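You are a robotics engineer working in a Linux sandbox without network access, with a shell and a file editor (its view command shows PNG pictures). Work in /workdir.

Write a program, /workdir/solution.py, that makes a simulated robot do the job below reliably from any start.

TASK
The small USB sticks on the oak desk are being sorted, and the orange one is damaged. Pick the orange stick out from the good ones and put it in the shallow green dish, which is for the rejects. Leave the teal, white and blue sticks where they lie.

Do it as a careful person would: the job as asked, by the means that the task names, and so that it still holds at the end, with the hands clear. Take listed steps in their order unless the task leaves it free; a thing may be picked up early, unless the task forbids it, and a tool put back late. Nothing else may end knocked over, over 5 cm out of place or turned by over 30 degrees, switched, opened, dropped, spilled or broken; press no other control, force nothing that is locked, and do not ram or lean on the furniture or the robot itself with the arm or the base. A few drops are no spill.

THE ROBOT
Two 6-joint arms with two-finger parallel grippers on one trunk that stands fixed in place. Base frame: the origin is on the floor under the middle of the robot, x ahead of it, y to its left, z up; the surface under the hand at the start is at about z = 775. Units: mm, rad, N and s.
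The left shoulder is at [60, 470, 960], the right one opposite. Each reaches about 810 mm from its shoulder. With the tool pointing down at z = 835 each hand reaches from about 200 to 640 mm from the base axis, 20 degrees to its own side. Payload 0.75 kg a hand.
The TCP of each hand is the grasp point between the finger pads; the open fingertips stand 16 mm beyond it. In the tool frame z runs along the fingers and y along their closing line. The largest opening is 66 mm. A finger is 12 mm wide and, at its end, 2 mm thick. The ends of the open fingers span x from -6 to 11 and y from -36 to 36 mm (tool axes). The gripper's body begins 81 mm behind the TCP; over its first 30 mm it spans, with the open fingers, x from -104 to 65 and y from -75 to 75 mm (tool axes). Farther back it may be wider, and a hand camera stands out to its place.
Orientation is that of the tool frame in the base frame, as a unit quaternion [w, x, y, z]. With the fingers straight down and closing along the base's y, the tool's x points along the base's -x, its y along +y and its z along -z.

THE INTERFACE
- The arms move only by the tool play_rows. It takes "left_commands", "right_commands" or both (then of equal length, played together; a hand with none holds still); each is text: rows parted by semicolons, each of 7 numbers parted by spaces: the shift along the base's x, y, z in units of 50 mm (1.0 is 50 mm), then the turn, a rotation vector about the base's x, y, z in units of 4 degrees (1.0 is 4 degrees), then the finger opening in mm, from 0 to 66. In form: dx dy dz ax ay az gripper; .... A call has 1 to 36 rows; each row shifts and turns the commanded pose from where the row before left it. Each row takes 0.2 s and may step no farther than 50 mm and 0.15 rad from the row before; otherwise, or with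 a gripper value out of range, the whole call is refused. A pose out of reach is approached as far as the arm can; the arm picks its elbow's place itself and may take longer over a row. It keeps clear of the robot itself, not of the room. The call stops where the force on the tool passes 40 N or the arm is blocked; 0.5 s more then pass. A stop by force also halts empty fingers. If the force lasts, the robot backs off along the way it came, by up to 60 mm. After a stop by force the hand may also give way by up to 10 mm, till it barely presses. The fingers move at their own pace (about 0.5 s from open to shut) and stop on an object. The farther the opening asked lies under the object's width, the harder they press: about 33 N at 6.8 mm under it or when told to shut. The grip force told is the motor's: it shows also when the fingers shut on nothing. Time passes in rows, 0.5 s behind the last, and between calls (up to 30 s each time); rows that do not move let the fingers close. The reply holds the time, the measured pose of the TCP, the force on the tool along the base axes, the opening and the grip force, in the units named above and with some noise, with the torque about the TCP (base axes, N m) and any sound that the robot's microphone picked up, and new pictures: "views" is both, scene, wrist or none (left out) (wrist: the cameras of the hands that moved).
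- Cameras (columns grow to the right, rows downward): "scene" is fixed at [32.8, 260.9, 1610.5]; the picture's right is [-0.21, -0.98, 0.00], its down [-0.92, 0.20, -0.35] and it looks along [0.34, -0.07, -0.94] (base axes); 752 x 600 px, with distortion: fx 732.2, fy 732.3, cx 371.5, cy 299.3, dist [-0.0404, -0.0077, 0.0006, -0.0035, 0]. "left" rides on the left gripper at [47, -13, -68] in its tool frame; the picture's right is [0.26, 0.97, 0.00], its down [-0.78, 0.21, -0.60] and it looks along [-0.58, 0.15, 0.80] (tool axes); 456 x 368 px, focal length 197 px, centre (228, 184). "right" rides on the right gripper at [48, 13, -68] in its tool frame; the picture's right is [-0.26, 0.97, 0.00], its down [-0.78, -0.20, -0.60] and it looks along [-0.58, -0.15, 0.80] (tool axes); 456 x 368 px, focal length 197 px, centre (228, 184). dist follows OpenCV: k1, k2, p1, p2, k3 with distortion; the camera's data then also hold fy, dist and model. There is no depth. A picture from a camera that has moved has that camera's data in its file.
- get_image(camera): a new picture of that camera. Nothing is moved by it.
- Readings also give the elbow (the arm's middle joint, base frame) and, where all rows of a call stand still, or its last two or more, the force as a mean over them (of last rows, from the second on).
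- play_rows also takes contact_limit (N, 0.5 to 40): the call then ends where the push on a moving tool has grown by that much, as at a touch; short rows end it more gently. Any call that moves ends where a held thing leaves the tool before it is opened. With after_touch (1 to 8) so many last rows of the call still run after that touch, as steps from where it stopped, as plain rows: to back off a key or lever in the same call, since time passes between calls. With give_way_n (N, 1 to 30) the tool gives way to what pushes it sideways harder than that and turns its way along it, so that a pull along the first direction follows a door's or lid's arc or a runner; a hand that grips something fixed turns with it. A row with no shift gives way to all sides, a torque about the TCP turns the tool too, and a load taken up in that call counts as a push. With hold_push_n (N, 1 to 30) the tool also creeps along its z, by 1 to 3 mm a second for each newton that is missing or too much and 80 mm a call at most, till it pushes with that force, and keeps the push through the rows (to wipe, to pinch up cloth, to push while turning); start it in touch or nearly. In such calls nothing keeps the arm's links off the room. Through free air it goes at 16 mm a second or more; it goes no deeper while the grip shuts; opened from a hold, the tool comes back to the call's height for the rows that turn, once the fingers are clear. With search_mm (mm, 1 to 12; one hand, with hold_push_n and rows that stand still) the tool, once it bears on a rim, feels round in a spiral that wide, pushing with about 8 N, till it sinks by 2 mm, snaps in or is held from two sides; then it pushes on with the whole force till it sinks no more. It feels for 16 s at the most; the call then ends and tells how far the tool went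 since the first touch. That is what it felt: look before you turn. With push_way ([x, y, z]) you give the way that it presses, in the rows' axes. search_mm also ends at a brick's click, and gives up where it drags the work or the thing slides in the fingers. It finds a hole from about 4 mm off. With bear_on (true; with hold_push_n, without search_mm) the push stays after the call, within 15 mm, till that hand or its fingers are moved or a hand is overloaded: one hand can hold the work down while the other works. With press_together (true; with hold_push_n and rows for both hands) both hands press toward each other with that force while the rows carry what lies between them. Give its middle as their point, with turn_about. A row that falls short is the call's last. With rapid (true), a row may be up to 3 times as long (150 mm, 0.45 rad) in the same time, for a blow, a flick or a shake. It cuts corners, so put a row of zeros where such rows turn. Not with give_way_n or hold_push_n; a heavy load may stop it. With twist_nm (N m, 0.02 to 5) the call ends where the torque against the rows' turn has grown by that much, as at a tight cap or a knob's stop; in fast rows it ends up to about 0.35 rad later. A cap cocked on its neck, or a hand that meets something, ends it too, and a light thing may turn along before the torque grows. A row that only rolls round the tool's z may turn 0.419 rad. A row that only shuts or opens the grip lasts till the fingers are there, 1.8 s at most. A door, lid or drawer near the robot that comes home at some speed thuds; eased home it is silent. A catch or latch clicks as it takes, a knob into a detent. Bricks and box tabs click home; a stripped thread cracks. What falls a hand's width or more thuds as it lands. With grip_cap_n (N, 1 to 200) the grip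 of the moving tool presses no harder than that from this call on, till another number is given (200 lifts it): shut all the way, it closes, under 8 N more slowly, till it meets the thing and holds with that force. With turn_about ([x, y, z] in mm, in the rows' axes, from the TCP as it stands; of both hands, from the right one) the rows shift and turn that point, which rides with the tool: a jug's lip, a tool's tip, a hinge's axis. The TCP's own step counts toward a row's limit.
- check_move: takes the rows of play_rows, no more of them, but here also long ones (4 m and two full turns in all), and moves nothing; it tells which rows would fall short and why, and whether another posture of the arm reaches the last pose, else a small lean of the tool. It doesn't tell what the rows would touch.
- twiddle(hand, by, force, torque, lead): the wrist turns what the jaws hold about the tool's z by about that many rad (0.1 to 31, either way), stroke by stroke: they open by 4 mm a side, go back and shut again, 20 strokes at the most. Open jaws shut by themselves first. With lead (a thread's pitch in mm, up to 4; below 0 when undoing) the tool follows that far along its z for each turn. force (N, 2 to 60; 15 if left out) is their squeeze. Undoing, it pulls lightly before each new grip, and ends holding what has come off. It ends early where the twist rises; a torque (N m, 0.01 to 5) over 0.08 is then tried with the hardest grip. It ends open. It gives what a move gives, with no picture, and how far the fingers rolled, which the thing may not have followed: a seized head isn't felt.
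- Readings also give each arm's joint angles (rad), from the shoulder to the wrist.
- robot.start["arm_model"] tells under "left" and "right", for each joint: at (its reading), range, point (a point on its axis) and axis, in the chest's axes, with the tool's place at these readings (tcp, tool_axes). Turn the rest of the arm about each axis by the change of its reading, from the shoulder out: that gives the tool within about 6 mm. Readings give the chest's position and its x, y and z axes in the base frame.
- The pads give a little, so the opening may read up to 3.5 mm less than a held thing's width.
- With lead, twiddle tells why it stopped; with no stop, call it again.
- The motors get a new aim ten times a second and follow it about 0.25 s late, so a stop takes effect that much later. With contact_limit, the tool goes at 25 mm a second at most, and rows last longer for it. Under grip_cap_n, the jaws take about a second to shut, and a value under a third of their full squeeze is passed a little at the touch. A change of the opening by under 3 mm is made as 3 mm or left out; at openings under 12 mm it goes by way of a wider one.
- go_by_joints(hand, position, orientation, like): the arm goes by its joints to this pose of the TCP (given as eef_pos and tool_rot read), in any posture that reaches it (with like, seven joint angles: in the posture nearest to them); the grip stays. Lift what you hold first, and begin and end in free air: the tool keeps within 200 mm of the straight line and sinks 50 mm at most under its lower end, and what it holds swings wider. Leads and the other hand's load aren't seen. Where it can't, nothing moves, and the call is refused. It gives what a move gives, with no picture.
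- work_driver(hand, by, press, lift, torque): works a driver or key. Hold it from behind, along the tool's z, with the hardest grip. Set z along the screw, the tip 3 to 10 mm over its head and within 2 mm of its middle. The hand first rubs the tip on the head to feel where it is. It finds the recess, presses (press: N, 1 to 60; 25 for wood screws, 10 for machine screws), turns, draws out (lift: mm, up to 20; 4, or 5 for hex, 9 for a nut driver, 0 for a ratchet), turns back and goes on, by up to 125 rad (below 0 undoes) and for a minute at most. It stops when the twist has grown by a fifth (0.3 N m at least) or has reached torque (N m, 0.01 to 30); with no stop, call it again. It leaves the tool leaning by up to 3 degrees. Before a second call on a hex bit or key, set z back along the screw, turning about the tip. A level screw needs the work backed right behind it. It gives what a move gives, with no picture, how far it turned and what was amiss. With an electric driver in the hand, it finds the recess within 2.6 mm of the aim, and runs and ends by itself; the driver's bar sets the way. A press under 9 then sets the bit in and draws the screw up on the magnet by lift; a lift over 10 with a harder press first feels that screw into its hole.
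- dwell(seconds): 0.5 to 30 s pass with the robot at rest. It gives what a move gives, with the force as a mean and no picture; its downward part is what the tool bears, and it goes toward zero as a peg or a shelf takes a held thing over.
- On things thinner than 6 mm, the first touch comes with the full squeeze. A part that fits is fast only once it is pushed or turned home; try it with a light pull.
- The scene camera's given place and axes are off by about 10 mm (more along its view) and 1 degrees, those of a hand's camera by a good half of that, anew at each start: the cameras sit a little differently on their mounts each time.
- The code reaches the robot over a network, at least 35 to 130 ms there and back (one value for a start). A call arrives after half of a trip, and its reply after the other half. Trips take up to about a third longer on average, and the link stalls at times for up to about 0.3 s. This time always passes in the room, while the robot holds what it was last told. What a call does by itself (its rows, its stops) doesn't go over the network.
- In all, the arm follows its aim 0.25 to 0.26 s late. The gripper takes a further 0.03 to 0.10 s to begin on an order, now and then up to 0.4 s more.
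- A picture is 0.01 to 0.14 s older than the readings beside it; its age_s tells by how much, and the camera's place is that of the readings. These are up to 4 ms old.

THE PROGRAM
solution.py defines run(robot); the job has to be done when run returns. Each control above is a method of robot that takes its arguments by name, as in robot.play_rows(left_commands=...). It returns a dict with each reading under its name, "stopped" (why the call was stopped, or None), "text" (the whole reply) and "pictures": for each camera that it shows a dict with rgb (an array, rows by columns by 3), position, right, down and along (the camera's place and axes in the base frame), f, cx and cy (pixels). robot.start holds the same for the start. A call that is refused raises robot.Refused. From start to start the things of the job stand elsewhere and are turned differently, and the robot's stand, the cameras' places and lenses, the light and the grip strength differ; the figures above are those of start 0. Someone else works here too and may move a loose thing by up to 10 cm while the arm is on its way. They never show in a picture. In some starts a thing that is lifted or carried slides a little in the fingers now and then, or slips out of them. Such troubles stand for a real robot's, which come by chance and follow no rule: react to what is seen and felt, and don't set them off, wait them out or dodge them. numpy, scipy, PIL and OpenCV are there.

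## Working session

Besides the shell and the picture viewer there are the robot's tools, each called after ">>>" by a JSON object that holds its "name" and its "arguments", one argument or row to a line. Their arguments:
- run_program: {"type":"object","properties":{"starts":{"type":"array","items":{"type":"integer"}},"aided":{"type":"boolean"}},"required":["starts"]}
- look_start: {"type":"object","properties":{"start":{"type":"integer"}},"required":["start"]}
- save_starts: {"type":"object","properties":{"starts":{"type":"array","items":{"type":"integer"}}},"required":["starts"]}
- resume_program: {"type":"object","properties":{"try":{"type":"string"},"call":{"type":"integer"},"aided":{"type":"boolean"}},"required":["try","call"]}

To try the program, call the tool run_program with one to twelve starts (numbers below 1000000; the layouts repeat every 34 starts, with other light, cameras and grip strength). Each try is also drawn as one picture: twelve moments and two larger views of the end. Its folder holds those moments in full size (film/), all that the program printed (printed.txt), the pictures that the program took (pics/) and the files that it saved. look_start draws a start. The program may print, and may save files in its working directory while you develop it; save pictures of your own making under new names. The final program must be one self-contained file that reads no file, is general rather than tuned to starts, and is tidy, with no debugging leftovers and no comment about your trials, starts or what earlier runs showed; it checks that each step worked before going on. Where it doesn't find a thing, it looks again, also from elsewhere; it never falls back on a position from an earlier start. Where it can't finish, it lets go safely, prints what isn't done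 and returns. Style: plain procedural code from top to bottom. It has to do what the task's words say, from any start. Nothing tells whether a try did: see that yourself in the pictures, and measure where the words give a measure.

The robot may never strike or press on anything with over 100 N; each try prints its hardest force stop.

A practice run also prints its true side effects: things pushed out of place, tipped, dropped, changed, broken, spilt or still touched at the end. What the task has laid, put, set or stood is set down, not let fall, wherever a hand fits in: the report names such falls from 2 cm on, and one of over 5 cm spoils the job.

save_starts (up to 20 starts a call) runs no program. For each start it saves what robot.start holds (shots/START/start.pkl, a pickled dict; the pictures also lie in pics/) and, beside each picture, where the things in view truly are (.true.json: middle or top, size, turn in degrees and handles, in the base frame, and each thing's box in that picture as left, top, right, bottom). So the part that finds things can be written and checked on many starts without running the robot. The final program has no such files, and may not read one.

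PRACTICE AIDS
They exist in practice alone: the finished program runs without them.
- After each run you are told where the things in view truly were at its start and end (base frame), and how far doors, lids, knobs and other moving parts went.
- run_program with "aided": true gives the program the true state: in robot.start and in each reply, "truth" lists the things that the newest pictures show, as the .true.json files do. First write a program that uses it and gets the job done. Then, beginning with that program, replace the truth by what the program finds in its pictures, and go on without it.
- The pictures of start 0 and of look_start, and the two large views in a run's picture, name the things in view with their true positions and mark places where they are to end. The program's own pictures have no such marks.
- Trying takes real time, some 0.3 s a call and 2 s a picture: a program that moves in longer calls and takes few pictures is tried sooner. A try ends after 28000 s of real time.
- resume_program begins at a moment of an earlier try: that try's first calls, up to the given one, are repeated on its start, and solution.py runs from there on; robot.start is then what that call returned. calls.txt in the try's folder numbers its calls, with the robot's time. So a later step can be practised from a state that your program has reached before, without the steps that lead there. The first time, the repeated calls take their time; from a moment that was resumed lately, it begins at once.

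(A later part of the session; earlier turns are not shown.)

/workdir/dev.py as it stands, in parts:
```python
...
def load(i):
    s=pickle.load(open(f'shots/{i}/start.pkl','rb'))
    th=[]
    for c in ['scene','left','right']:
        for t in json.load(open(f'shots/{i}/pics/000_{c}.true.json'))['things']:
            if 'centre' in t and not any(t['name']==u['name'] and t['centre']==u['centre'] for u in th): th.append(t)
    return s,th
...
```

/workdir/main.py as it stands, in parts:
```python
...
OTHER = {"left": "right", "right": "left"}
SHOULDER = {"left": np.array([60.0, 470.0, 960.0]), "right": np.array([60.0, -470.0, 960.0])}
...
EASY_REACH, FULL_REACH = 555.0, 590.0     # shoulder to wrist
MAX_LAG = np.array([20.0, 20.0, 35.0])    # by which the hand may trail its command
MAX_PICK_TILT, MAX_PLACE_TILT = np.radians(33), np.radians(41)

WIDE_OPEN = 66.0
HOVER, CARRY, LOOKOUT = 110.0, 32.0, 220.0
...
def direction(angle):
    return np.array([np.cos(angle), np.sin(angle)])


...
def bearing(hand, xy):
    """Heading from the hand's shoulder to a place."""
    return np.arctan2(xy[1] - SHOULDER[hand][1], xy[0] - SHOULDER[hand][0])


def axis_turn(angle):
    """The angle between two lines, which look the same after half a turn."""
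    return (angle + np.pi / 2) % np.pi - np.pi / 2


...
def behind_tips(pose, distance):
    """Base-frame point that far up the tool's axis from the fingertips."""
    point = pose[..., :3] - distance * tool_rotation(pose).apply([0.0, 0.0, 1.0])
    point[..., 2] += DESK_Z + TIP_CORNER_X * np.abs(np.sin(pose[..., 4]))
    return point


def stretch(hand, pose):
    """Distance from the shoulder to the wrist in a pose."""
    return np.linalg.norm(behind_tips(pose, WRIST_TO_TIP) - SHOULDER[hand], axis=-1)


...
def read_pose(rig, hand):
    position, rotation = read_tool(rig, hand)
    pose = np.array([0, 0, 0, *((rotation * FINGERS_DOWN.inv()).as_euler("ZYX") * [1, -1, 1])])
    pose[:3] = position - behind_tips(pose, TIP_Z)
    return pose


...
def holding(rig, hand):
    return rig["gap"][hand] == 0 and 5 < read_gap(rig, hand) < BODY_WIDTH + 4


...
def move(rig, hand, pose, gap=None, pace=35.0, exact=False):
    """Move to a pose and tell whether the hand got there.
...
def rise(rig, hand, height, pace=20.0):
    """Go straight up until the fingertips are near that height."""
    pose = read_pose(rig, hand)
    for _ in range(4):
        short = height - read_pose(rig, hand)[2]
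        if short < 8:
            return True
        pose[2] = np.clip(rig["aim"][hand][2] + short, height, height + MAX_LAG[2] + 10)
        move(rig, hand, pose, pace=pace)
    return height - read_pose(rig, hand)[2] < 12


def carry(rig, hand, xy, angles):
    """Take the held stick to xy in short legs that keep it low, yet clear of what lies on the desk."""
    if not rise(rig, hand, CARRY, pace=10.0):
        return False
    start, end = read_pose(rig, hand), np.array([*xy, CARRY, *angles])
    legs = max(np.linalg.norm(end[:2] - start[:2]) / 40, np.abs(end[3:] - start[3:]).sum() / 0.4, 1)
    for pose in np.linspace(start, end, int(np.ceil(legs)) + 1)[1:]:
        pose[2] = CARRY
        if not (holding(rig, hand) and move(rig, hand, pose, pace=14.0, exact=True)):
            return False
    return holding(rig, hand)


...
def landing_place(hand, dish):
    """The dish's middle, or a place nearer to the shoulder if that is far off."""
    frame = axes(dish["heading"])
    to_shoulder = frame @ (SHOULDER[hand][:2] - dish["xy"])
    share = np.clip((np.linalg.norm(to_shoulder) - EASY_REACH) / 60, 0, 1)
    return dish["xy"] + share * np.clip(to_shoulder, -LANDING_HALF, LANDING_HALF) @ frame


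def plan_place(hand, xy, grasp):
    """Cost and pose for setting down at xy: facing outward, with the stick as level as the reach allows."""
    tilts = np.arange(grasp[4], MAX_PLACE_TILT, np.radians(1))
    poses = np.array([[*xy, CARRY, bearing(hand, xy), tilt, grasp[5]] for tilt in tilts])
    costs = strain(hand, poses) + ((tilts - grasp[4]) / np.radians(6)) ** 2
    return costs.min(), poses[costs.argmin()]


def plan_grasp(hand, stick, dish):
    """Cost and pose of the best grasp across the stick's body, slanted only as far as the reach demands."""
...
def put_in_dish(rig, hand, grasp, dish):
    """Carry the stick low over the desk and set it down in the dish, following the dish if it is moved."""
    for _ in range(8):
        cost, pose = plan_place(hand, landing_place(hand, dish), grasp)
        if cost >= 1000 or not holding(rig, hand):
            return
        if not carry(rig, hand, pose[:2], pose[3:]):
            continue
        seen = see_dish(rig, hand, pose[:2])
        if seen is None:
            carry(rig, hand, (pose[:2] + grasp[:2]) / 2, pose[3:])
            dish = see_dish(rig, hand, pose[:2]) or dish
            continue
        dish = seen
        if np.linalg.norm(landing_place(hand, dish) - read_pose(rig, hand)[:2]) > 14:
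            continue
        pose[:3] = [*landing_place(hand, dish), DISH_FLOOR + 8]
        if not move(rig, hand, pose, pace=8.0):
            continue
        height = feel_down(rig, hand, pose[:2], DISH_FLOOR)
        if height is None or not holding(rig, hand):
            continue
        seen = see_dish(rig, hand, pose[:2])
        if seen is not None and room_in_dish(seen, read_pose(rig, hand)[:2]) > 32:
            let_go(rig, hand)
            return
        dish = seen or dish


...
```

View /workdir/runs/010_start5/film.png

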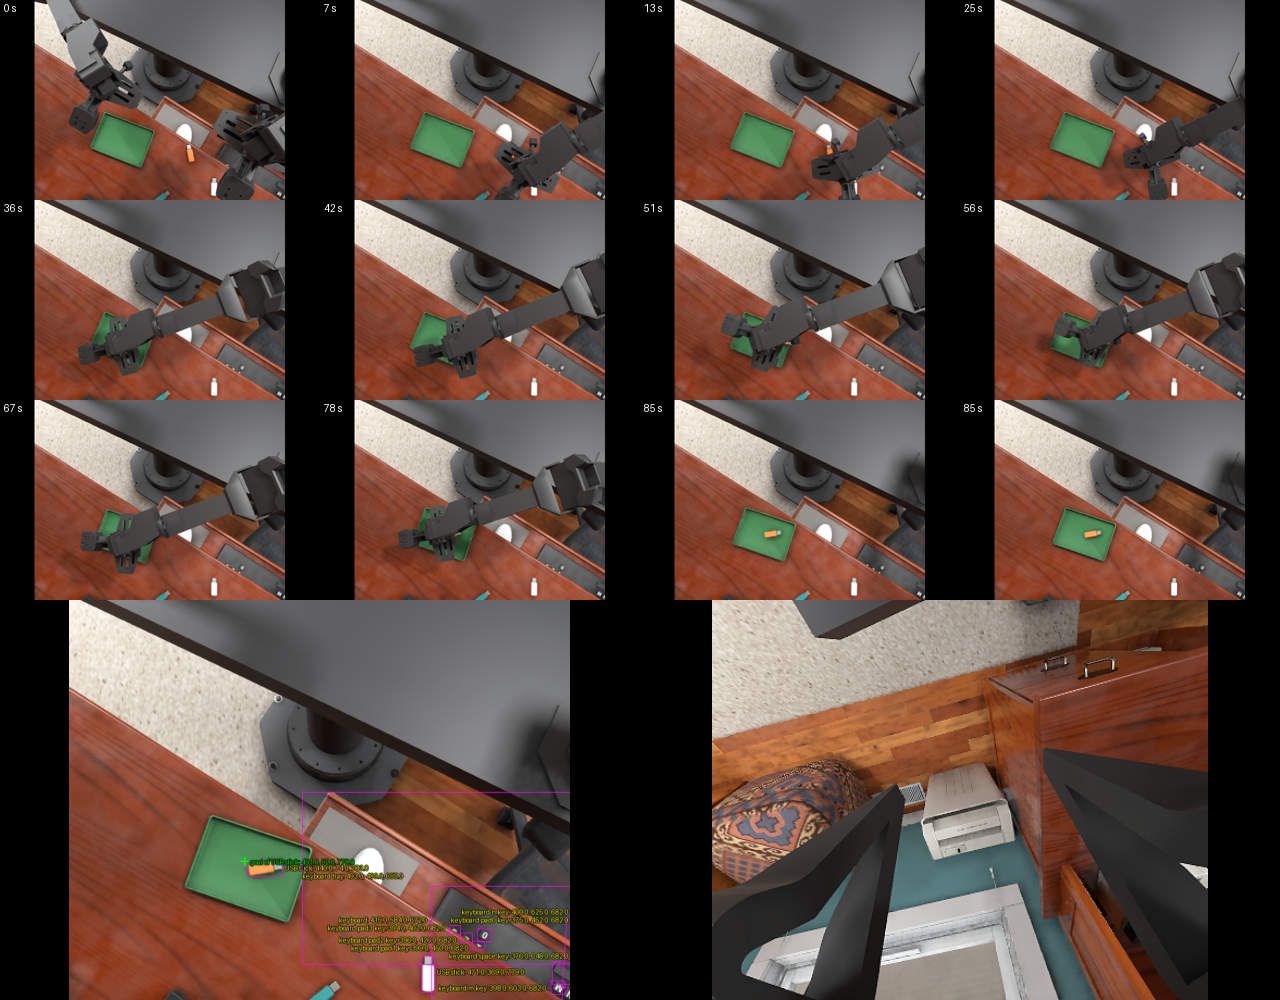

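```bash
cd /workdir && cat > lag.py <<'EOF'
import re,glob,numpy as np,main as M,sys
R=[]
for d in sorted(glob.glob('runs/0*/trace.txt')):
    last={}
    for l in open(d):
        m=re.match(r't([\d.]+) (\w) aim\[(.*?)\] at\[(.*?)\] F\[(.*?)\] gap ([\d.]+) ?(.*)',l)
        if not m: continue
        aim=np.array(m[3].split(),float);at=np.array(m[4].split(),float); aim[3:]=np.radians(aim[3:]); at[3:]=np.radians(at[3:])
        h={'l':'left','r':'right'}[m[2]]
        if h in last and at[2]>8 and at[2]<100:
            a0,t0=last[h]; w0=M.behind_tips(a0,216)-M.SHOULDER[h]; w1=M.behind_tips(aim,216)-M.SHOULDER[h]
            out=M.direction(M.bearing(h,aim[:2]))
            R.append((np.linalg.norm(w1),np.linalg.norm(w1[:2])-np.linalg.norm(w0[:2]),w1[2]-w0[2],aim[2]-at[2],(aim[:2]-at[:2])@out,float(m[6])))
        last[h]=(aim,at)
R=np.array(R)
for name,sel in [('inward',(R[:,1]<-12)&(abs(R[:,2])<abs(R[:,1])*.8)),('outward',(R[:,1]>12)&(abs(R[:,2])<abs(R[:,1])*.8)),('up',(R[:,2]>20)&(abs(R[:,1])<.4*R[:,2])),('down',(R[:,2]<-12)&(abs(R[:,1])<-.4*R[:,2]))]:
    for lo,hi in [(200,400),(400,480),(480,540),(540,570),(570,610)]:
        k=sel&(R[:,0]>lo)&(R[:,0]<=hi)
        if k.sum(): print(name,lo,hi,k.sum(),'zlag',np.percentile(R[k,3],[0,50,100]).round(0),'radial',np.percentile(R[k,4],[0,50,100]).round(0))
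EOF
python3 lag.py;  awk '/pick\(\) -> \[/{n++} n>=1' runs/010_start5/trace.txt | grep -v "corners\|mount" | cut -c1-110 | grep -B3 -A9 "feel_down\|survey" | sed -n '1,62p'
```

```text
inward 200 400 2 zlag [ 8.  9. 10.] radial [5. 5. 5.]
inward 400 480 8 zlag [12. 14. 18.] radial [4. 5. 7.]
inward 480 540 17 zlag [14. 18. 24.] radial [2. 6. 7.]
inward 540 570 3 zlag [21. 22. 25.] radial [3. 7. 9.]
outward 200 400 11 zlag [-3. -1.  0.] radial [2. 3. 5.]
outward 400 480 19 zlag [-3. -1.  2.] radial [2. 4. 8.]
outward 480 540 29 zlag [-1.  1.  3.] radial [2. 5. 7.]
outward 540 570 12 zlag [0. 3. 4.] radial [1. 5. 6.]
up 200 400 9 zlag [ 4.  9. 14.] radial [5. 8. 8.]
up 400 480 14 zlag [12. 16. 18.] radial [ 4.  8. 11.]
up 480 540 8 zlag [19. 23. 27.] radial [7. 8. 9.]
up 540 570 22 zlag [20. 27. 33.] radial [ 6.  9. 12.]
up 570 610 10 zlag [24. 33. 34.] radial [ 4.  8. 10.]
down 200 400 20 zlag [-7. -5. -4.] radial [-3. -1.  2.]
down 400 480 32 zlag [-8. -4. -1.] radial [-2.  0.  2.]
down 480 540 5 zlag [-3. -2.  0.] radial [-1.  1.  2.]
down 540 570 27 zlag [-6. -3.  4.] radial [-1.  1.  6.]
down 570 610 8 zlag [-5. -3.  4.] radial [-1.  1.  3.]
 look#10 scene
  find_stick() -> {xy=[449.2 127.2] heading=1.74 score=0.85}
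  find_dish() -> {xy=[476.5 67.5] heading=1.68 seen=0.94 doubt=2.12}
  survey() -> ({xy=[449.2 127.2] heading=1.74 score=0.85 in_dish=False} {xy=[476.5 67.5] heading=1.68 seen=0.9
t49.5 l aim[449.2 127.2 110.0 -80.5 3.0 0.0] at[446.5 134.5 107.4 -80.0 2.9 -1.1] F[-16.6, 15.0, -2.2] gap 66.
 look#11 left
  find_stick() -> {xy=[444.0 92.5] heading=1.79 score=0.57}
t50.8 l aim[444.0 92.5 110.0 -77.5 3.0 0.0] at[442.1 95.8 106.1 -77.7 3.1 -0.9] F[-17.4, 17.3, -3.1] gap 66.0 
 look#12 left
  find_stick() -> {xy=[439.7 92.1] heading=1.79 score=0.82}
  finger_places() -> (42 [0.0 0.0])
t52.5 l aim[439.7 92.1 60.0 -77.5 3.0 0.0] at[438.7 94.3 61.4 -77.5 3.3 -0.9] F[4.8, -3.7, 5.5] gap 42.0 
 look#13 left
--
t59.5 l aim[441.8 99.4 -0.4 -77.5 3.0 0.0] at[441.9 98.2 5.5 -77.7 3.4 -0.6] F[1.6, -2.4, 7.1] gap 41.8 
t60.2 l aim[441.4 99.9 -2.9 -77.5 3.0 0.0] at[442.2 98.1 5.3 -77.7 3.9 -0.4] F[11.1, -9.4, 13.7] gap 41.6 
t61.3 l aim[441.4 99.9 5.3 -77.5 3.0 0.0] at[441.7 98.1 5.5 -77.7 3.9 -0.4] F[16.6, -14.8, 4.8] gap 42.2 
  feel_down() -> 5.26
 look#16 left
  find_stick() -> {xy=[441.6 99.2] heading=1.78 score=0.82}
t63.0 l aim[441.4 99.9 5.3 -77.5 3.0 0.0] at[442.0 99.0 5.1 -77.7 3.7 -0.4] F[14.0, -11.6, 5.3] gap 16.9 
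  pick() -> [440.9 99.3 14.0 -77.5 3.0 0.0]
t64.4 l aim[442.0 99.0 32.2 -77.7 3.7 -0.4] at[433.5 103.8 12.8 -77.7 2.2 -2.4] F[9.6, -9.1, -8.4] gap 16.9 
t65.6 l aim[442.0 99.0 51.4 -77.7 3.7 -0.4] at[431.8 105.0 28.7 -77.8 1.7 -2.7] F[-3.5, 2.9, -8.1] gap 16.9 
t67.0 l aim[462.1 86.5 54.7 -60.6 2.9 -1.4] at[456.8 88.5 50.8 -60.9 2.4 -2.3] F[-16.6, 15.7, 0.9] gap 16.9 
t68.5 l aim[477.3 78.0 35.9 -43.4 4.0 0.0] at[473.3 82.0 32.7 -43.6 3.4 -0.5] F[-18.3, 17.7, 1.2] gap 16.9 
 look#17 left
--
t74.2 l aim[450.3 54.1 4.5 -46.5 4.0 0.0] at[447.7 58.1 5.5 -46.6 3.8 -0.2] F[-15.2, 17.9, 5.7] gap 16.9 
t75.0 l aim[450.6 53.9 2.0 -46.5 4.0 0.0] at[447.8 58.0 5.4 -46.6 3.8 -0.2] F[-16.3, 17.2, 8.8] gap 16.9 
t76.0 l aim[450.6 53.9 5.4 -46.5 4.0 0.0] at[447.9 57.8 5.5 -46.7 3.8 -0.2] F[-15.8, 19.0, 5.8] gap 16.9 
  feel_down() -> 1.37
 look#19 left
  find_dish() -> {xy=[458.0 45.7] heading=1.88 seen=0.60 doubt=3.92}
t77.8 l aim[450.6 53.9 5.4 -46.5 4.0 0.0] at[448.7 57.8 5.9 -46.6 3.9 -0.2] F[-13.5, 14.4, 6.0] gap 31.7 
t79.8 l aim[448.7 57.8 70.0 -46.6 3.9 -0.2] at[440.1 65.8 42.8 -46.7 1.3 -0.4] F[-2.9, 2.9, -9.5] gap 31.9 
t81.2 l aim[448.7 57.8 97.2 -46.6 3.9 -0.2] at[442.1 63.2 69.9 -46.7 1.4 -0.5] F[-3.0, 2.9, -8.6] gap 31.9 
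  put_in_dish() -> None
t85.0 l aim[270.0 520.0 220.0 0.0 0.0 0.0] at[270.9 517.6 219.0 -0.2 -0.5 -0.8] F[6.5, 1.0, -3.6] gap 66.0 
 look#20 scene
  find_stick() -> {xy=[450.5 82.4] heading=2.21 score=0.88}
  find_dish() -> {xy=[458.2 66.6] heading=1.75 seen=0.94 doubt=1.90}
  survey() -> ({xy=[450.5 82.4] heading=2.21 score=0.88 in_dish=True} {xy=[458.2 66.6] heading=1.75 seen=0.94 
```

```bash
cd /workdir && python3 - <<'EOF'
s=open('main.py').read()
def rep(a,b,n=1):
    global s
    assert s.count(a)==n,(s.count(a),a)
    s=s.replace(a,b)
rep('''MAX_LAG = np.array([20.0, 20.0, 35.0])    # by which the hand may trail its command
''','''MAX_LAG = np.array([20.0, 20.0, 35.0])    # by which the hand may trail its command
LIFT_DRIFT = 7.0                          # joint friction draws a rising hand toward its shoulder
SAG_PER_REACH = 0.04                      # and lets a hand sink that is being drawn in
''')
rep('''    pose = read_pose(rig, hand)
    for _ in range(4):
        short''','''    pose = read_pose(rig, hand)
    pose[:2] += LIFT_DRIFT * direction(bearing(hand, pose))
    for _ in range(4):
        short''')
rep('''    for pose in np.linspace(start, end, int(np.ceil(legs)) + 1)[1:]:
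        pose[2] = CARRY
        if not (holding(rig, hand) and move(rig, hand, pose, pace=14.0, exact=True)):
            return False
''','''    path = np.linspace(start, end, int(np.ceil(legs)) + 1)
    path[:, 2] = CARRY
    reaches = stretch(hand, path)
    for pose, reach, outward in zip(path[1:], reaches[1:], np.diff(reaches)):
        sag = np.clip(rig["aim"][hand][2] - read_pose(rig, hand)[2], 0, MAX_LAG[2])
        pose[2] += np.interp(outward, (-3, 0, 20), (max(sag, SAG_PER_REACH * reach), sag, 0))
        if not (holding(rig, hand) and move(rig, hand, pose, pace=14.0)):
            return False
''')
rep('''        if np.linalg.norm(landing_place(hand, dish) - read_pose(rig, hand)[:2]) > 14:
''','''        if np.linalg.norm(landing_place(hand, dish) - pose[:2]) > 14:
''')
open('main.py','w').write(s)
EOF
cat > t3.py <<'EOF'
from dev import *
import main as M
rng=np.random.default_rng(0); out={}
tot=0
for i in range(34):
    s,th=load(i); d=[t for t in th if t['name']=='coin dish'][0]; t=[t for t in th if t['name']=='USB stick'][0];a=np.radians(t['yaw'])
    for k in range(12):
        st={'xy':np.array(t['centre'][:2])-6*np.array([-np.sin(a),np.cos(a)]),'heading':a+np.pi/2}
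        di={'xy':np.array(d['centre'][:2],float),'heading':np.radians(d['yaw'])}
        w=(st,di)[k%2]; w['xy']=w['xy']+rng.uniform(60,100)*M.direction(rng.uniform(0,7)); tot+=1
        c,h=min((M.plan_grasp(h,st,di)[0],h) for h in M.SIDE)
        kind='unreachable stick' if c>=1000 else None
        if kind is None and M.plan_place(h,M.landing_place(h,di),M.plan_grasp(h,st,di)[1])[0]>=1000:
            kind='relay' if M.plan_place(M.OTHER[h],M.landing_place(M.OTHER[h],di),np.zeros(6))[0]<1000 else 'unreachable dish'
        if kind: out.setdefault(kind,[]).append((i,st['xy'].round().tolist(),round(np.degrees(M.axis_turn(st['heading']))),di['xy'].round().tolist()))
print(tot)
for k,v in out.items(): print(k,len(v),v)
EOF
python3 t3.py; cat main.py suffix.py > solution.py
```

```text
408
```

>>> {"name": "run_program", "arguments": {
  "starts": [128,162,115,137,140,143,110,126,134,121]
}}

```text
start 128: the program ran to its end; ended at 96 s after 48 calls; force stops 0; side effects: none; picture: runs/011_start128/film.png
truly, at the start (base frame, mm): USB stick middle [503.0, 41.0, 779.0], turned 127.0 degrees; coin dish top [424.0, -101.0, 778.0], turned 37.0 degrees; USB stick middle [386.0, 205.0, 779.0], turned 125.0 degrees; coin dish middle [424.0, -101.0, 781.0], turned 37.0 degrees; USB stick middle [505.0, 98.0, 779.0], turned 75.0 degrees; USB stick middle [490.0, 200.0, 779.0], turned 5.0 degrees; mouse pad middle [308.0, 276.0, 666.0], turned -85.0 degrees; computer mouse middle [301.0, 301.0, 685.0], turned -70.0 degrees; label printer print key middle [740.0, -103.0, 877.0], slid to -0.0 (shut 0.0, open 3.0)
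truly, at the end (base frame, mm): USB stick middle [503.0, 41.0, 779.0], turned 127.0 degrees; coin dish top [424.0, -101.0, 778.0], turned 37.0 degrees; keyboard pad0 key middle [255.0, 523.0, 682.0], slid to -0.0 (shut 0.0, open 3.0); keyboard middle [270.0, 660.0, 672.0], turned -85.0 degrees; keyboard tray middle [362.0, 590.0, 655.0], slid to 170.0 (shut 0.0, open 200.0); computer mouse middle [301.0, 301.0, 685.0], turned -70.0 degrees; USB stick middle [386.0, 205.0, 779.0], turned 125.0 degrees; mouse pad middle [308.0, 276.0, 666.0], turned -85.0 degrees
truly, parts that move: label printer print key slides from 0 (shut) to 3 (open) mm: -0 at the start, -0 to -0 on the way, -0 at the end; laptop lid turns from 0 (shut) to 100 (open) degrees: -0 at the start, -0 to -0 on the way, -0 at the end; label printer lid turns from 0 (shut) to 80 (open) degrees: -0 at the start, -0 to -0 on the way, -0 at the end; keyboard pad0 key slides from 0 (shut) to 3 (open) mm: -0 at the start, -0 to -0 on the way, -0 at the end; keyboard tray slides from 0 (shut) to 200 (open) mm: 170 at the start, 170 to 170 on the way, 170 at the end
The stick was not picked up; looking again.
The stick was not picked up; looking again.
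The stick was not picked up; looking again.
The stick was not picked up; looking again.
The stick was not picked up; looking again.
The stick was not picked up; looking again.
The stick was not picked up; looking again.
The stick was not picked up; looking again.
The stick was not picked up; looking again.
The stick was not picked up; looking again.
Not done: the orange stick is not known to be in the dish, because 10 attempts did not get it there.

start 162: the program ran to its end; ended at 121 s after 114 calls; force stops 0; side effects: none; picture: runs/011_start162/film.png
truly, at the start (base frame, mm): USB stick middle [503.0, 41.0, 779.0], turned 127.0 degrees; coin dish top [424.0, -101.0, 778.0], turned 37.0 degrees; coin dish middle [424.0, -101.0, 781.0], turned 37.0 degrees; USB stick middle [386.0, 205.0, 779.0], turned 125.0 degrees; USB stick middle [505.0, 98.0, 779.0], turned 75.0 degrees; label printer print key middle [740.0, -103.0, 877.0], slid to -0.0 (shut 0.0, open 3.0); USB stick middle [490.0, 200.0, 779.0], turned 5.0 degrees; computer mouse middle [301.0, 301.0, 685.0], turned -70.0 degrees; mouse pad middle [308.0, 276.0, 666.0], turned -85.0 degrees
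truly, at the end (base frame, mm): USB stick middle [407.0, -119.0, 783.0], turned 136.0 degrees; coin dish top [426.0, -105.0, 778.0], turned 37.0 degrees; keyboard pad1 key middle [279.0, 525.0, 682.0], slid to -0.0 (shut 0.0, open 3.0); keyboard pad0 key middle [255.0, 523.0, 682.0], slid to -0.0 (shut 0.0, open 3.0); keyboard pad2 key middle [281.0, 501.0, 682.0], slid to -0.0 (shut 0.0, open 3.0); keyboard pad3 key middle [283.0, 477.0, 682.0], slid to -0.0 (shut 0.0, open 3.0); keyboard enter key middle [279.0, 596.0, 682.0], slid to -0.0 (shut 0.0, open 3.0); keyboard middle [270.0, 660.0, 672.0], turned -85.0 degrees; keyboard tray middle [362.0, 590.0, 655.0], slid to 170.0 (shut 0.0, open 200.0); computer mouse middle [301.0, 301.0, 685.0], turned -70.0 degrees; USB stick middle [386.0, 205.0, 779.0], turned 125.0 degrees; mouse pad middle [308.0, 276.0, 666.0], turned -85.0 degrees
truly, parts that move: label printer print key slides from 0 (shut) to 3 (open) mm: -0 at the start, -0 to -0 on the way, -0 at the end; keyboard pad1 key slides from 0 (shut) to 3 (open) mm: -0 at the start, -0 to -0 on the way, -0 at the end; keyboard pad0 key slides from 0 (shut) to 3 (open) mm: -0 at the start, -0 to -0 on the way, -0 at the end; keyboard pad2 key slides from 0 (shut) to 3 (open) mm: -0 at the start, -0 to -0 on the way, -0 at the end; keyboard pad3 key slides from 0 (shut) to 3 (open) mm: -0 at the start, -0 to -0 on the way, -0 at the end; keyboard enter key slides from 0 (shut) to 3 (open) mm: -0 at the start, -0 to -0 on the way, -0 at the end; keyboard tray slides from 0 (shut) to 200 (open) mm: 170 at the start, 170 to 170 on the way, 170 at the end; label printer lid turns from 0 (shut) to 80 (open) degrees: -0 at the start, -0 to -0 on the way, -0 at the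 end
Done: the orange stick lies in the green dish.

start 115: the program ran to its end; ended at 64 s after 57 calls; force stops 0; side effects: none; picture: runs/011_start115/film.png
truly, at the start (base frame, mm): USB stick middle [279.0, 136.0, 779.0], turned -31.0 degrees; coin dish top [359.0, -130.0, 778.0], turned 148.0 degrees; coin dish middle [359.0, -130.0, 781.0], turned 148.0 degrees; USB stick middle [403.0, 179.0, 779.0], turned 73.0 degrees; USB stick middle [287.0, 289.0, 779.0], turned 123.0 degrees; USB stick middle [391.0, 281.0, 779.0], turned 3.0 degrees; label printer print key middle [640.0, -151.0, 877.0], slid to -0.0 (shut 0.0, open 3.0); computer mouse middle [212.0, 265.0, 685.0], turned -72.0 degrees; mouse pad middle [218.0, 240.0, 666.0], turned -87.0 degrees; laptop lid middle [635.0, 285.0, 793.0], turned to -0.0 degrees (shut 0.0, open 100.0); laptop middle [636.0, 285.0, 782.0], turned -91.0 degrees; label printer middle [696.0, -97.0, 825.0], turned -87.0 degrees; label printer lid middle [740.0, -95.0, 893.0], turned to -0.0 degrees (shut 0.0, open 80.0)
truly, at the end (base frame, mm): USB stick middle [329.0, -99.0, 783.0], turned 22.0 degrees; coin dish top [361.0, -133.0, 778.0], turned 149.0 degrees; USB stick middle [287.0, 289.0, 779.0], turned 123.0 degrees; keyboard pad1 key middle [195.0, 489.0, 682.0], slid to -0.0 (shut 0.0, open 3.0); keyboard pad2 key middle [197.0, 465.0, 682.0], slid to -0.0 (shut 0.0, open 3.0); keyboard pad3 key middle [198.0, 441.0, 682.0], slid to -0.0 (shut 0.0, open 3.0); keyboard tray middle [280.0, 552.0, 655.0], slid to 170.0 (shut 0.0, open 200.0); USB stick middle [391.0, 281.0, 779.0], turned 3.0 degrees; keyboard middle [190.0, 624.0, 672.0], turned -87.0 degrees; computer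 mouse middle [212.0, 265.0, 685.0], turned -72.0 degrees; USB stick middle [403.0, 179.0, 779.0], turned 73.0 degrees
truly, parts that move: label printer print key slides from 0 (shut) to 3 (open) mm: -0 at the start, -0 to -0 on the way, -0 at the end; laptop lid turns from 0 (shut) to 100 (open) degrees: -0 at the start, -0 to -0 on the way, -0 at the end; label printer lid turns from 0 (shut) to 80 (open) degrees: -0 at the start, -0 to -0 on the way, -0 at the end; keyboard pad3 key slides from 0 (shut) to 3 (open) mm: -0 at the start, -0 to -0 on the way, -0 at the end; keyboard pad2 key slides from 0 (shut) to 3 (open) mm: -0 at the start, -0 to -0 on the way, -0 at the end; keyboard pad1 key slides from 0 (shut) to 3 (open) mm: -0 at the start, -0 to -0 on the way, -0 at the end; keyboard pad0 key slides from 0 (shut) to 3 (open) mm: -0 at the start, -0 to -0 on the way, -0 at the end; keyboard tray slides from 0 (shut) to 200 (open) mm: 170 at the start, 170 to 170 on the way, 170 at the end
Done: the orange stick lies in the green dish.

start 137: the program ran to its end; ended at 52 s after 48 calls; force stops 0; side effects: none; picture: runs/011_start137/film.png
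truly, at the start (base frame, mm): USB stick middle [405.0, 81.0, 779.0], turned 137.0 degrees; coin dish top [436.0, -125.0, 778.0], turned 123.0 degrees; USB stick middle [411.0, 236.0, 779.0], turned 125.0 degrees; coin dish middle [436.0, -125.0, 781.0], turned 123.0 degrees; USB stick middle [515.0, 231.0, 779.0], turned 5.0 degrees; USB stick middle [530.0, 129.0, 779.0], turned 75.0 degrees; computer mouse middle [329.0, 300.0, 685.0], turned -70.0 degrees; mouse pad middle [336.0, 275.0, 666.0], turned -85.0 degrees
truly, at the end (base frame, mm): USB stick middle [424.0, -136.0, 783.0], turned 130.0 degrees; coin dish top [433.0, -128.0, 778.0], turned 122.0 degrees; keyboard pad0 key middle [283.0, 522.0, 682.0], slid to -0.0 (shut 0.0, open 3.0); keyboard pad1 key middle [307.0, 524.0, 682.0], slid to -0.0 (shut 0.0, open 3.0); keyboard pad2 key middle [309.0, 500.0, 682.0], slid to -0.0 (shut 0.0, open 3.0); keyboard pad3 key middle [311.0, 476.0, 682.0], slid to -0.0 (shut 0.0, open 3.0); keyboard enter key middle [308.0, 595.0, 682.0], slid to -0.0 (shut 0.0, open 3.0); keyboard l key middle [304.0, 639.0, 682.0], slid to -0.0 (shut 0.0, open 3.0); keyboard k key middle [302.0, 661.0, 682.0], slid to -0.0 (shut 0.0, open 3.0); keyboard middle [299.0, 658.0, 672.0], turned -85.0 degrees; keyboard tray middle [390.0, 588.0, 655.0], slid to 170.0 (shut 0.0, open 200.0); USB stick middle [411.0, 236.0, 779.0], turned 125.0 degrees; computer mouse middle [329.0, 300.0, 685.0], turned -70.0 degrees; mouse pad middle [336.0, 275.0, 666.0], turned -85.0 degrees; USB stick middle [515.0, 231.0, 779.0], turned 5.0 degrees
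truly, parts that move: keyboard pad0 key slides from 0 (shut) to 3 (open) mm: -0 at the start, -0 to -0 on the way, -0 at the end; keyboard pad1 key slides from 0 (shut) to 3 (open) mm: -0 at the start, -0 to -0 on the way, -0 at the end; keyboard pad2 key slides from 0 (shut) to 3 (open) mm: -0 at the start, -0 to -0 on the way, -0 at the end; keyboard pad3 key slides from 0 (shut) to 3 (open) mm: -0 at the start, -0 to -0 on the way, -0 at the end; keyboard enter key slides from 0 (shut) to 3 (open) mm: -0 at the start, -0 to -0 on the way, -0 at the end; keyboard l key slides from 0 (shut) to 3 (open) mm: -0 at the start, -0 to -0 on the way, -0 at the end; keyboard k key slides from 0 (shut) to 3 (open) mm: -0 at the start, -0 to -0 on the way, -0 at the end; keyboard tray slides from 0 (shut) to 200 (open) mm: 170 at the start, 170 to 170 on the way, 170 at the end
Done: the orange stick lies in the green dish.

start 140: the program ran to its end; ended at 55 s after 53 calls; force stops 0; side effects: none; picture: runs/011_start140/film.png
truly, at the start (base frame, mm): USB stick middle [396.0, 438.0, 779.0], turned 109.0 degrees; coin dish top [502.0, 239.0, 778.0], turned -83.0 degrees; USB stick middle [443.0, 494.0, 779.0], turned 125.0 degrees; USB stick middle [547.0, 488.0, 779.0], turned 5.0 degrees; USB stick middle [562.0, 386.0, 779.0], turned 75.0 degrees; keyboard pad3 key middle [361.0, 524.0, 682.0], slid to -0.0 (shut 0.0, open 3.0); keyboard pad2 key middle [359.0, 548.0, 682.0], slid to -0.0 (shut 0.0, open 3.0); keyboard pad0 key middle [333.0, 570.0, 682.0], slid to -0.0 (shut 0.0, open 3.0); keyboard pad1 key middle [357.0, 572.0, 682.0], slid to -0.0 (shut 0.0, open 3.0); computer mouse middle [378.0, 348.0, 685.0], turned -70.0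 degrees; coin dish middle [502.0, 239.0, 781.0], turned -83.0 degrees; mouse pad middle [385.0, 323.0, 666.0], turned -85.0 degrees; keyboard enter key middle [358.0, 643.0, 682.0], slid to -0.0 (shut 0.0, open 3.0); keyboard l key middle [354.0, 687.0, 682.0], slid to -0.0 (shut 0.0, open 3.0); keyboard tray middle [440.0, 636.0, 655.0], slid to 170.0 (shut 0.0, open 200.0); keyboard k key middle [352.0, 709.0, 682.0], slid to -0.0 (shut 0.0, open 3.0)
truly, at the end (base frame, mm): USB stick middle [499.0, 244.0, 783.0], turned 61.0 degrees; coin dish top [502.0, 239.0, 778.0], turned -83.0 degrees; USB stick middle [443.0, 494.0, 779.0], turned 125.0 degrees; keyboard pad0 key middle [333.0, 570.0, 682.0], slid to -0.0 (shut 0.0, open 3.0); keyboard pad3 key middle [361.0, 524.0, 682.0], slid to -0.0 (shut 0.0, open 3.0); keyboard pad2 key middle [359.0, 548.0, 682.0], slid to -0.0 (shut 0.0, open 3.0); keyboard pad1 key middle [357.0, 572.0, 682.0], slid to -0.0 (shut 0.0, open 3.0); USB stick middle [547.0, 488.0, 779.0], turned 5.0 degrees; keyboard enter key middle [358.0, 643.0, 682.0], slid to -0.0 (shut 0.0, open 3.0); keyboard l key middle [354.0, 687.0, 682.0], slid to -0.0 (shut 0.0, open 3.0); computer mouse middle [378.0, 348.0, 685.0], turned -70.0 degrees; keyboard k key middle [352.0, 709.0, 682.0], slid to -0.0 (shut 0.0, open 3.0); keyboard m key middle [328.0, 722.0, 682.0], slid to -0.0 (shut 0.0, open 3.0); keyboard middle [349.0, 707.0, 672.0], turned -85.0 degrees; USB stick middle [562.0, 386.0, 779.0], turned 75.0 degrees; keyboard j key middle [351.0, 731.0, 682.0], slid to -0.0 (shut 0.0, open 3.0)
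truly, parts that move: keyboard pad3 key slides from 0 (shut) to 3 (open) mm: -0 at the start, -0 to -0 on the way, -0 at the end; keyboard pad2 key slides from 0 (shut) to 3 (open) mm: -0 at the start, -0 to -0 on the way, -0 at the end; keyboard pad0 key slides from 0 (shut) to 3 (open) mm: -0 at the start, -0 to -0 on the way, -0 at the end; keyboard pad1 key slides from 0 (shut) to 3 (open) mm: -0 at the start, -0 to -0 on the way, -0 at the end; keyboard enter key slides from 0 (shut) to 3 (open) mm: -0 at the start, -0 to -0 on the way, -0 at the end; keyboard l key slides from 0 (shut) to 3 (open) mm: -0 at the start, -0 to -0 on the way, -0 at the end; keyboard tray slides from 0 (shut) to 200 (open) mm: 170 at the start, 170 to 170 on the way, 170 at the end; keyboard k key slides from 0 (shut) to 3 (open) mm: -0 at the start, -0 to -0 on the way, -0 at the end
Done: the orange stick lies in the green dish.

start 143: the program ran to its end; ended at 57 s after 56 calls; force stops 0; side effects: none; picture: runs/011_start143/film.png
truly, at the start (base frame, mm): USB stick middle [261.0, 304.0, 779.0], turned 70.0 degrees; coin dish top [352.0, 124.0, 778.0], turned 122.0 degrees; coin dish middle [352.0, 124.0, 781.0], turned 122.0 degrees; USB stick middle [392.0, 377.0, 779.0], turned 73.0 degrees; USB stick middle [380.0, 480.0, 779.0], turned 3.0 degrees; USB stick middle [276.0, 488.0, 779.0], turned 123.0 degrees; computer middle [635.0, 670.0, 1000.0], turned -87.0 degrees; mouse pad middle [219.0, 240.0, 666.0], turned -87.0 degrees; computer mouse middle [212.0, 265.0, 685.0], turned -72.0 degrees; computer power key middle [569.0, 591.0, 795.0], slid to -0.0 (shut 0.0, open 3.0); keyboard pad6 key middle [223.0, 442.0, 682.0], slid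 to -0.0 (shut 0.0, open 3.0); label printer print key middle [640.0, -152.0, 877.0], slid to -0.0 (shut 0.0, open 3.0); keyboard pad5 key middle [222.0, 466.0, 682.0], slid to -0.0 (shut 0.0, open 3.0); keyboard pad4 key middle [220.0, 490.0, 682.0], slid to -0.0 (shut 0.0, open 3.0); keyboard pad3 key middle [199.0, 441.0, 682.0], slid to -0.0 (shut 0.0, open 3.0); laptop lid middle [636.0, 284.0, 793.0], turned to -0.0 degrees (shut 0.0, open 100.0)
truly, at the end (base frame, mm): USB stick middle [346.0, 128.0, 783.0], turned 37.0 degrees; coin dish top [352.0, 124.0, 778.0], turned 122.0 degrees; USB stick middle [276.0, 488.0, 779.0], turned 123.0 degrees; USB stick middle [380.0, 480.0, 779.0], turned 3.0 degrees; USB stick middle [392.0, 377.0, 779.0], turned 73.0 degrees; keyboard pad4 key middle [220.0, 490.0, 682.0], slid to -0.0 (shut 0.0, open 3.0); keyboard pad5 key middle [222.0, 466.0, 682.0], slid to -0.0 (shut 0.0, open 3.0); keyboard enter key middle [199.0, 560.0, 682.0], slid to -0.0 (shut 0.0, open 3.0); keyboard pad6 key middle [223.0, 442.0, 682.0], slid to -0.0 (shut 0.0, open 3.0); keyboard pad3 key middle [199.0, 441.0, 682.0], slid to -0.0 (shut 0.0, open 3.0); keyboard tray middle [282.0, 551.0, 655.0], slid to 170.0 (shut 0.0, open 200.0); keyboard middle [192.0, 624.0, 672.0], turned -87.0 degrees; computer power key middle [569.0, 591.0, 795.0], slid to -0.0 (shut 0.0, open 3.0); computer middle [635.0, 670.0, 1000.0], turned -87.0 degrees; keyboard space key middle [143.0, 681.0, 682.0], slid to -0.0 (shut 0.0, open 3.0); keyboard f key middle [190.0, 714.0, 682.0], slid to -0.0 (shut 0.0, open 3.0)
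truly, parts that move: computer power key slides from 0 (shut) to 3 (open) mm: -0 at the start, -0 to -0 on the way, -0 at the end; keyboard pad6 key slides from 0 (shut) to 3 (open) mm: -0 at the start, -0 to -0 on the way, -0 at the end; label printer print key slides from 0 (shut) to 3 (open) mm: -0 at the start, -0 to -0 on the way, -0 at the end; keyboard pad5 key slides from 0 (shut) to 3 (open) mm: -0 at the start, -0 to -0 on the way, -0 at the end; keyboard pad4 key slides from 0 (shut) to 3 (open) mm: -0 at the start, -0 to -0 on the way, -0 at the end; keyboard pad3 key slides from 0 (shut) to 3 (open) mm: -0 at the start, -0 to -0 on the way, -0 at the end; laptop lid turns from 0 (shut) to 100 (open) degrees: -0 at the start, -0 to -0 on the way, -0 at the end; keyboard enter key slides from 0 (shut) to 3 (open) mm: -0 at the start, -0 to -0 on the way, -0 at the end
Done: the orange stick lies in the green dish.

start 110: the program ran to its end; ended at 50 s after 46 calls; force stops 0; side effects: none; picture: runs/011_start110/film.png
truly, at the start (base frame, mm): USB stick middle [421.0, 226.0, 779.0], turned -128.0 degrees; coin dish top [352.0, 64.0, 778.0], turned 29.0 degrees; USB stick middle [339.0, 405.0, 779.0], turned 116.0 degrees; USB stick middle [441.0, 384.0, 779.0], turned -4.0 degrees; USB stick middle [440.0, 281.0, 779.0], turned 66.0 degrees; coin dish middle [352.0, 64.0, 781.0], turned 29.0 degrees; computer mouse middle [253.0, 270.0, 685.0], turned -79.0 degrees; keyboard pad3 key middle [262.0, 447.0, 682.0], slid to -0.0 (shut 0.0, open 3.0); keyboard pad2 key middle [263.0, 471.0, 682.0], slid to -0.0 (shut 0.0, open 3.0); mouse pad middle [256.0, 245.0, 666.0], turned -94.0 degrees; keyboard pad1 key middle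 [265.0, 495.0, 682.0], slid to -0.0 (shut 0.0, open 3.0); keyboard pad0 key middle [241.0, 497.0, 682.0], slid to -0.0 (shut 0.0, open 3.0); label printer print key middle [625.0, -196.0, 877.0], slid to -0.0 (shut 0.0, open 3.0); keyboard enter key middle [277.0, 565.0, 682.0], slid to -0.0 (shut 0.0, open 3.0); keyboard tray middle [357.0, 546.0, 655.0], slid to 170.0 (shut 0.0, open 200.0); keyboard l key middle [280.0, 609.0, 682.0], slid to -0.0 (shut 0.0, open 3.0)
truly, at the end (base frame, mm): USB stick middle [354.0, 59.0, 783.0], turned -143.0 degrees; coin dish top [352.0, 64.0, 778.0], turned 29.0 degrees; USB stick middle [339.0, 405.0, 779.0], turned 116.0 degrees; USB stick middle [441.0, 384.0, 779.0], turned -4.0 degrees; keyboard pad1 key middle [265.0, 495.0, 682.0], slid to -0.0 (shut 0.0, open 3.0); keyboard pad0 key middle [241.0, 497.0, 682.0], slid to -0.0 (shut 0.0, open 3.0); keyboard enter key middle [277.0, 565.0, 682.0], slid to -0.0 (shut 0.0, open 3.0); keyboard pad2 key middle [263.0, 471.0, 682.0], slid to -0.0 (shut 0.0, open 3.0); keyboard pad3 key middle [262.0, 447.0, 682.0], slid to -0.0 (shut 0.0, open 3.0); keyboard l key middle [280.0, 609.0, 682.0], slid to -0.0 (shut 0.0, open 3.0); keyboard middle [277.0, 629.0, 672.0], turned -94.0 degrees; keyboard tray middle [357.0, 546.0, 655.0], slid to 170.0 (shut 0.0, open 200.0); USB stick middle [440.0, 281.0, 779.0], turned 66.0 degrees; computer mouse middle [253.0, 270.0, 685.0], turned -79.0 degrees; computer power key middle [648.0, 549.0, 795.0], slid to -0.0 (shut 0.0, open 3.0); mouse pad middle [256.0, 245.0, 666.0], turned -94.0 degrees
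truly, parts that move: keyboard pad3 key slides from 0 (shut) to 3 (open) mm: -0 at the start, -0 to -0 on the way, -0 at the end; keyboard pad2 key slides from 0 (shut) to 3 (open) mm: -0 at the start, -0 to -0 on the way, -0 at the end; keyboard pad1 key slides from 0 (shut) to 3 (open) mm: -0 at the start, -0 to -0 on the way, -0 at the end; keyboard pad0 key slides from 0 (shut) to 3 (open) mm: -0 at the start, -0 to -0 on the way, -0 at the end; label printer print key slides from 0 (shut) to 3 (open) mm: -0 at the start, -0 to -0 on the way, -0 at the end; keyboard enter key slides from 0 (shut) to 3 (open) mm: -0 at the start, -0 to -0 on the way, -0 at the end; keyboard tray slides from 0 (shut) to 200 (open) mm: 170 at the start, 170 to 170 on the way, 170 at the end; keyboard l key slides from 0 (shut) to 3 (open) mm: -0 at the start, -0 to -0 on the way, -0 at the end
Done: the orange stick lies in the green dish.

start 126: the program ran to its end; ended at 51 s after 48 calls; force stops 0; side effects: none; picture: runs/011_start126/film.png
truly, at the start (base frame, mm): USB stick middle [395.0, 161.0, 779.0], turned -41.0 degrees; coin dish top [449.0, -71.0, 778.0], turned 139.0 degrees; coin dish middle [449.0, -71.0, 781.0], turned 139.0 degrees; USB stick middle [416.0, 302.0, 779.0], turned 114.0 degrees; USB stick middle [517.0, 278.0, 779.0], turned -6.0 degrees; USB stick middle [513.0, 175.0, 779.0], turned 64.0 degrees; label printer print key middle [647.0, -221.0, 877.0], slid to -0.0 (shut 0.0, open 3.0); computer mouse middle [290.0, 257.0, 685.0], turned -81.0 degrees; mouse pad middle [292.0, 231.0, 666.0], turned -96.0 degrees; label printer middle [712.0, -177.0, 825.0], turned -96.0 degrees; keyboard pad3 key middle [304.0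, 433.0, 682.0], slid to -0.0 (shut 0.0, open 3.0); label printer lid middle [755.0, -182.0, 893.0], turned to -0.0 degrees (shut 0.0, open 80.0); keyboard pad2 key middle [307.0, 457.0, 682.0], slid to -0.0 (shut 0.0, open 3.0)
truly, at the end (base frame, mm): USB stick middle [432.0, -54.0, 783.0], turned -146.0 degrees; coin dish top [447.0, -72.0, 778.0], turned 139.0 degrees; keyboard pad0 key middle [285.0, 483.0, 682.0], slid to -0.0 (shut 0.0, open 3.0); keyboard pad1 key middle [309.0, 481.0, 682.0], slid to -0.0 (shut 0.0, open 3.0); keyboard enter key middle [323.0, 551.0, 682.0], slid to -0.0 (shut 0.0, open 3.0); keyboard pad2 key middle [307.0, 457.0, 682.0], slid to -0.0 (shut 0.0, open 3.0); keyboard l key middle [328.0, 594.0, 682.0], slid to -0.0 (shut 0.0, open 3.0); keyboard pad3 key middle [304.0, 433.0, 682.0], slid to -0.0 (shut 0.0, open 3.0); USB stick middle [416.0, 302.0, 779.0], turned 114.0 degrees; keyboard middle [326.0, 615.0, 672.0], turned -96.0 degrees; keyboard tray middle [403.0, 529.0, 655.0], slid to 170.0 (shut 0.0, open 200.0); USB stick middle [517.0, 278.0, 779.0], turned -6.0 degrees; computer mouse middle [290.0, 257.0, 685.0], turned -81.0 degrees; mouse pad middle [292.0, 231.0, 666.0], turned -96.0 degrees
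truly, parts that move: label printer print key slides from 0 (shut) to 3 (open) mm: -0 at the start, -0 to -0 on the way, -0 at the end; keyboard pad3 key slides from 0 (shut) to 3 (open) mm: -0 at the start, -0 to -0 on the way, -0 at the end; label printer lid turns from 0 (shut) to 80 (open) degrees: -0 at the start, -0 to -0 on the way, -0 at the end; keyboard pad2 key slides from 0 (shut) to 3 (open) mm: -0 at the start, -0 to -0 on the way, -0 at the end; laptop lid turns from 0 (shut) to 100 (open) degrees: -0 at the start, -0 to -0 on the way, -0 at the end; keyboard pad1 key slides from 0 (shut) to 3 (open) mm: -0 at the start, -0 to -0 on the way, -0 at the end; keyboard pad0 key slides from 0 (shut) to 3 (open) mm: -0 at the start, -0 to -0 on the way, -0 at the end; keyboard tray slides from 0 (shut) to 200 (open) mm: 170 at the start, 170 to 170 on the way, 170 at the end
Done: the orange stick lies in the green dish.

start 134: the program ran to its end; ended at 62 s after 60 calls; force stops 0; side effects: none; picture: runs/011_start134/film.png
truly, at the start (base frame, mm): USB stick middle [455.0, 79.0, 779.0], turned 57.0 degrees; coin dish top [425.0, -67.0, 778.0], turned -121.0 degrees; coin dish middle [425.0, -67.0, 781.0], turned -121.0 degrees; USB stick middle [405.0, 310.0, 779.0], turned 116.0 degrees; USB stick middle [506.0, 185.0, 779.0], turned 66.0 degrees; USB stick middle [507.0, 288.0, 779.0], turned -4.0 degrees; label printer print key middle [706.0, -53.0, 877.0], slid to -0.0 (shut 0.0, open 3.0)
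truly, at the end (base frame, mm): USB stick middle [426.0, -25.0, 783.0], turned 34.0 degrees; coin dish top [424.0, -67.0, 778.0], turned -121.0 degrees; USB stick middle [405.0, 310.0, 779.0], turned 116.0 degrees; computer mouse middle [335.0, 415.0, 685.0], turned -79.0 degrees; mouse pad middle [339.0, 389.0, 666.0], turned -94.0 degrees; USB stick middle [507.0, 288.0, 779.0], turned -4.0 degrees; keyboard tray middle [441.0, 690.0, 655.0], slid to 170.0 (shut 0.0, open 200.0)
truly, parts that move: label printer print key slides from 0 (shut) to 3 (open) mm: -0 at the start, -0 to -0 on the way, -0 at the end; label printer lid turns from 0 (shut) to 80 (open) degrees: -0 at the start, -0 to -0 on the way, -0 at the end; laptop lid turns from 0 (shut) to 100 (open) degrees: -0 at the start, -0 to -0 on the way, -0 at the end; middle desk drawer slides from 0 (shut) to 450 (open) mm: 0 at the start, 0 to 0 on the way, 0 at the end; keyboard tray slides from 0 (shut) to 200 (open) mm: 170 at the start, 170 to 170 on the way, 170 at the end
Done: the orange stick lies in the green dish.

start 121: the program ran to its end; ended at 55 s after 47 calls; force stops 0; side effects: none; picture: runs/011_start121/film.png
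truly, at the start (base frame, mm): USB stick middle [332.0, 329.0, 779.0], turned 154.0 degrees; coin dish top [445.0, 160.0, 778.0], turned -87.0 degrees; USB stick middle [323.0, 419.0, 779.0], turned 124.0 degrees; coin dish middle [445.0, 160.0, 781.0], turned -87.0 degrees; USB stick middle [427.0, 413.0, 779.0], turned 4.0 degrees; USB stick middle [441.0, 311.0, 779.0], turned 74.0 degrees; keyboard pad3 key middle [237.0, 501.0, 682.0], slid to -0.0 (shut 0.0, open 3.0); keyboard pad2 key middle [235.0, 525.0, 682.0], slid to -0.0 (shut 0.0, open 3.0); keyboard pad1 key middle [233.0, 549.0, 682.0], slid to -0.0 (shut 0.0, open 3.0); keyboard pad0 key middle [209.0, 547.0, 682.0], slid to -0.0 (shut 0.0, open 3.0); computer mouse middle [253.0, 325.0, 685.0], turned -71.0 degrees; keyboard enter key middle [235.0, 620.0, 682.0], slid to -0.0 (shut 0.0, open 3.0); mouse pad middle [260.0, 300.0, 666.0], turned -86.0 degrees; keyboard tray middle [318.0, 613.0, 655.0], slid to 170.0 (shut 0.0, open 200.0); keyboard l key middle [232.0, 664.0, 682.0], slid to -0.0 (shut 0.0, open 3.0); keyboard k key middle [230.0, 686.0, 682.0], slid to -0.0 (shut 0.0, open 3.0)
truly, at the end (base frame, mm): USB stick middle [438.0, 162.0, 783.0], turned 48.0 degrees; coin dish top [442.0, 158.0, 778.0], turned -86.0 degrees; USB stick middle [323.0, 419.0, 779.0], turned 124.0 degrees; USB stick middle [427.0, 413.0, 779.0], turned 4.0 degrees; USB stick middle [441.0, 311.0, 779.0], turned 74.0 degrees; keyboard tray middle [318.0, 613.0, 655.0], slid to 170.0 (shut 0.0, open 200.0); keyboard middle [226.0, 684.0, 672.0], turned -86.0 degrees; computer mouse middle [253.0, 325.0, 685.0], turned -71.0 degrees; mouse pad middle [260.0, 300.0, 666.0], turned -86.0 degrees
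truly, parts that move: keyboard pad3 key slides from 0 (shut) to 3 (open) mm: -0 at the start, -0 to -0 on the way, -0 at the end; keyboard pad2 key slides from 0 (shut) to 3 (open) mm: -0 at the start, -0 to -0 on the way, -0 at the end; keyboard pad1 key slides from 0 (shut) to 3 (open) mm: -0 at the start, -0 to -0 on the way, -0 at the end; keyboard pad0 key slides from 0 (shut) to 3 (open) mm: -0 at the start, -0 to -0 on the way, -0 at the end; keyboard enter key slides from 0 (shut) to 3 (open) mm: -0 at the start, -0 to -0 on the way, -0 at the end; keyboard tray slides from 0 (shut) to 200 (open) mm: 170 at the start, 170 to 170 on the way, 170 at the end; keyboard l key slides from 0 (shut) to 3 (open) mm: -0 at the start, -0 to -0 on the way, -0 at the end; keyboard k key slides from 0 (shut) to 3 (open) mm: -0 at the start, -0 to -0 on the way, -0 at the end
Done: the orange stick lies in the green dish.
```

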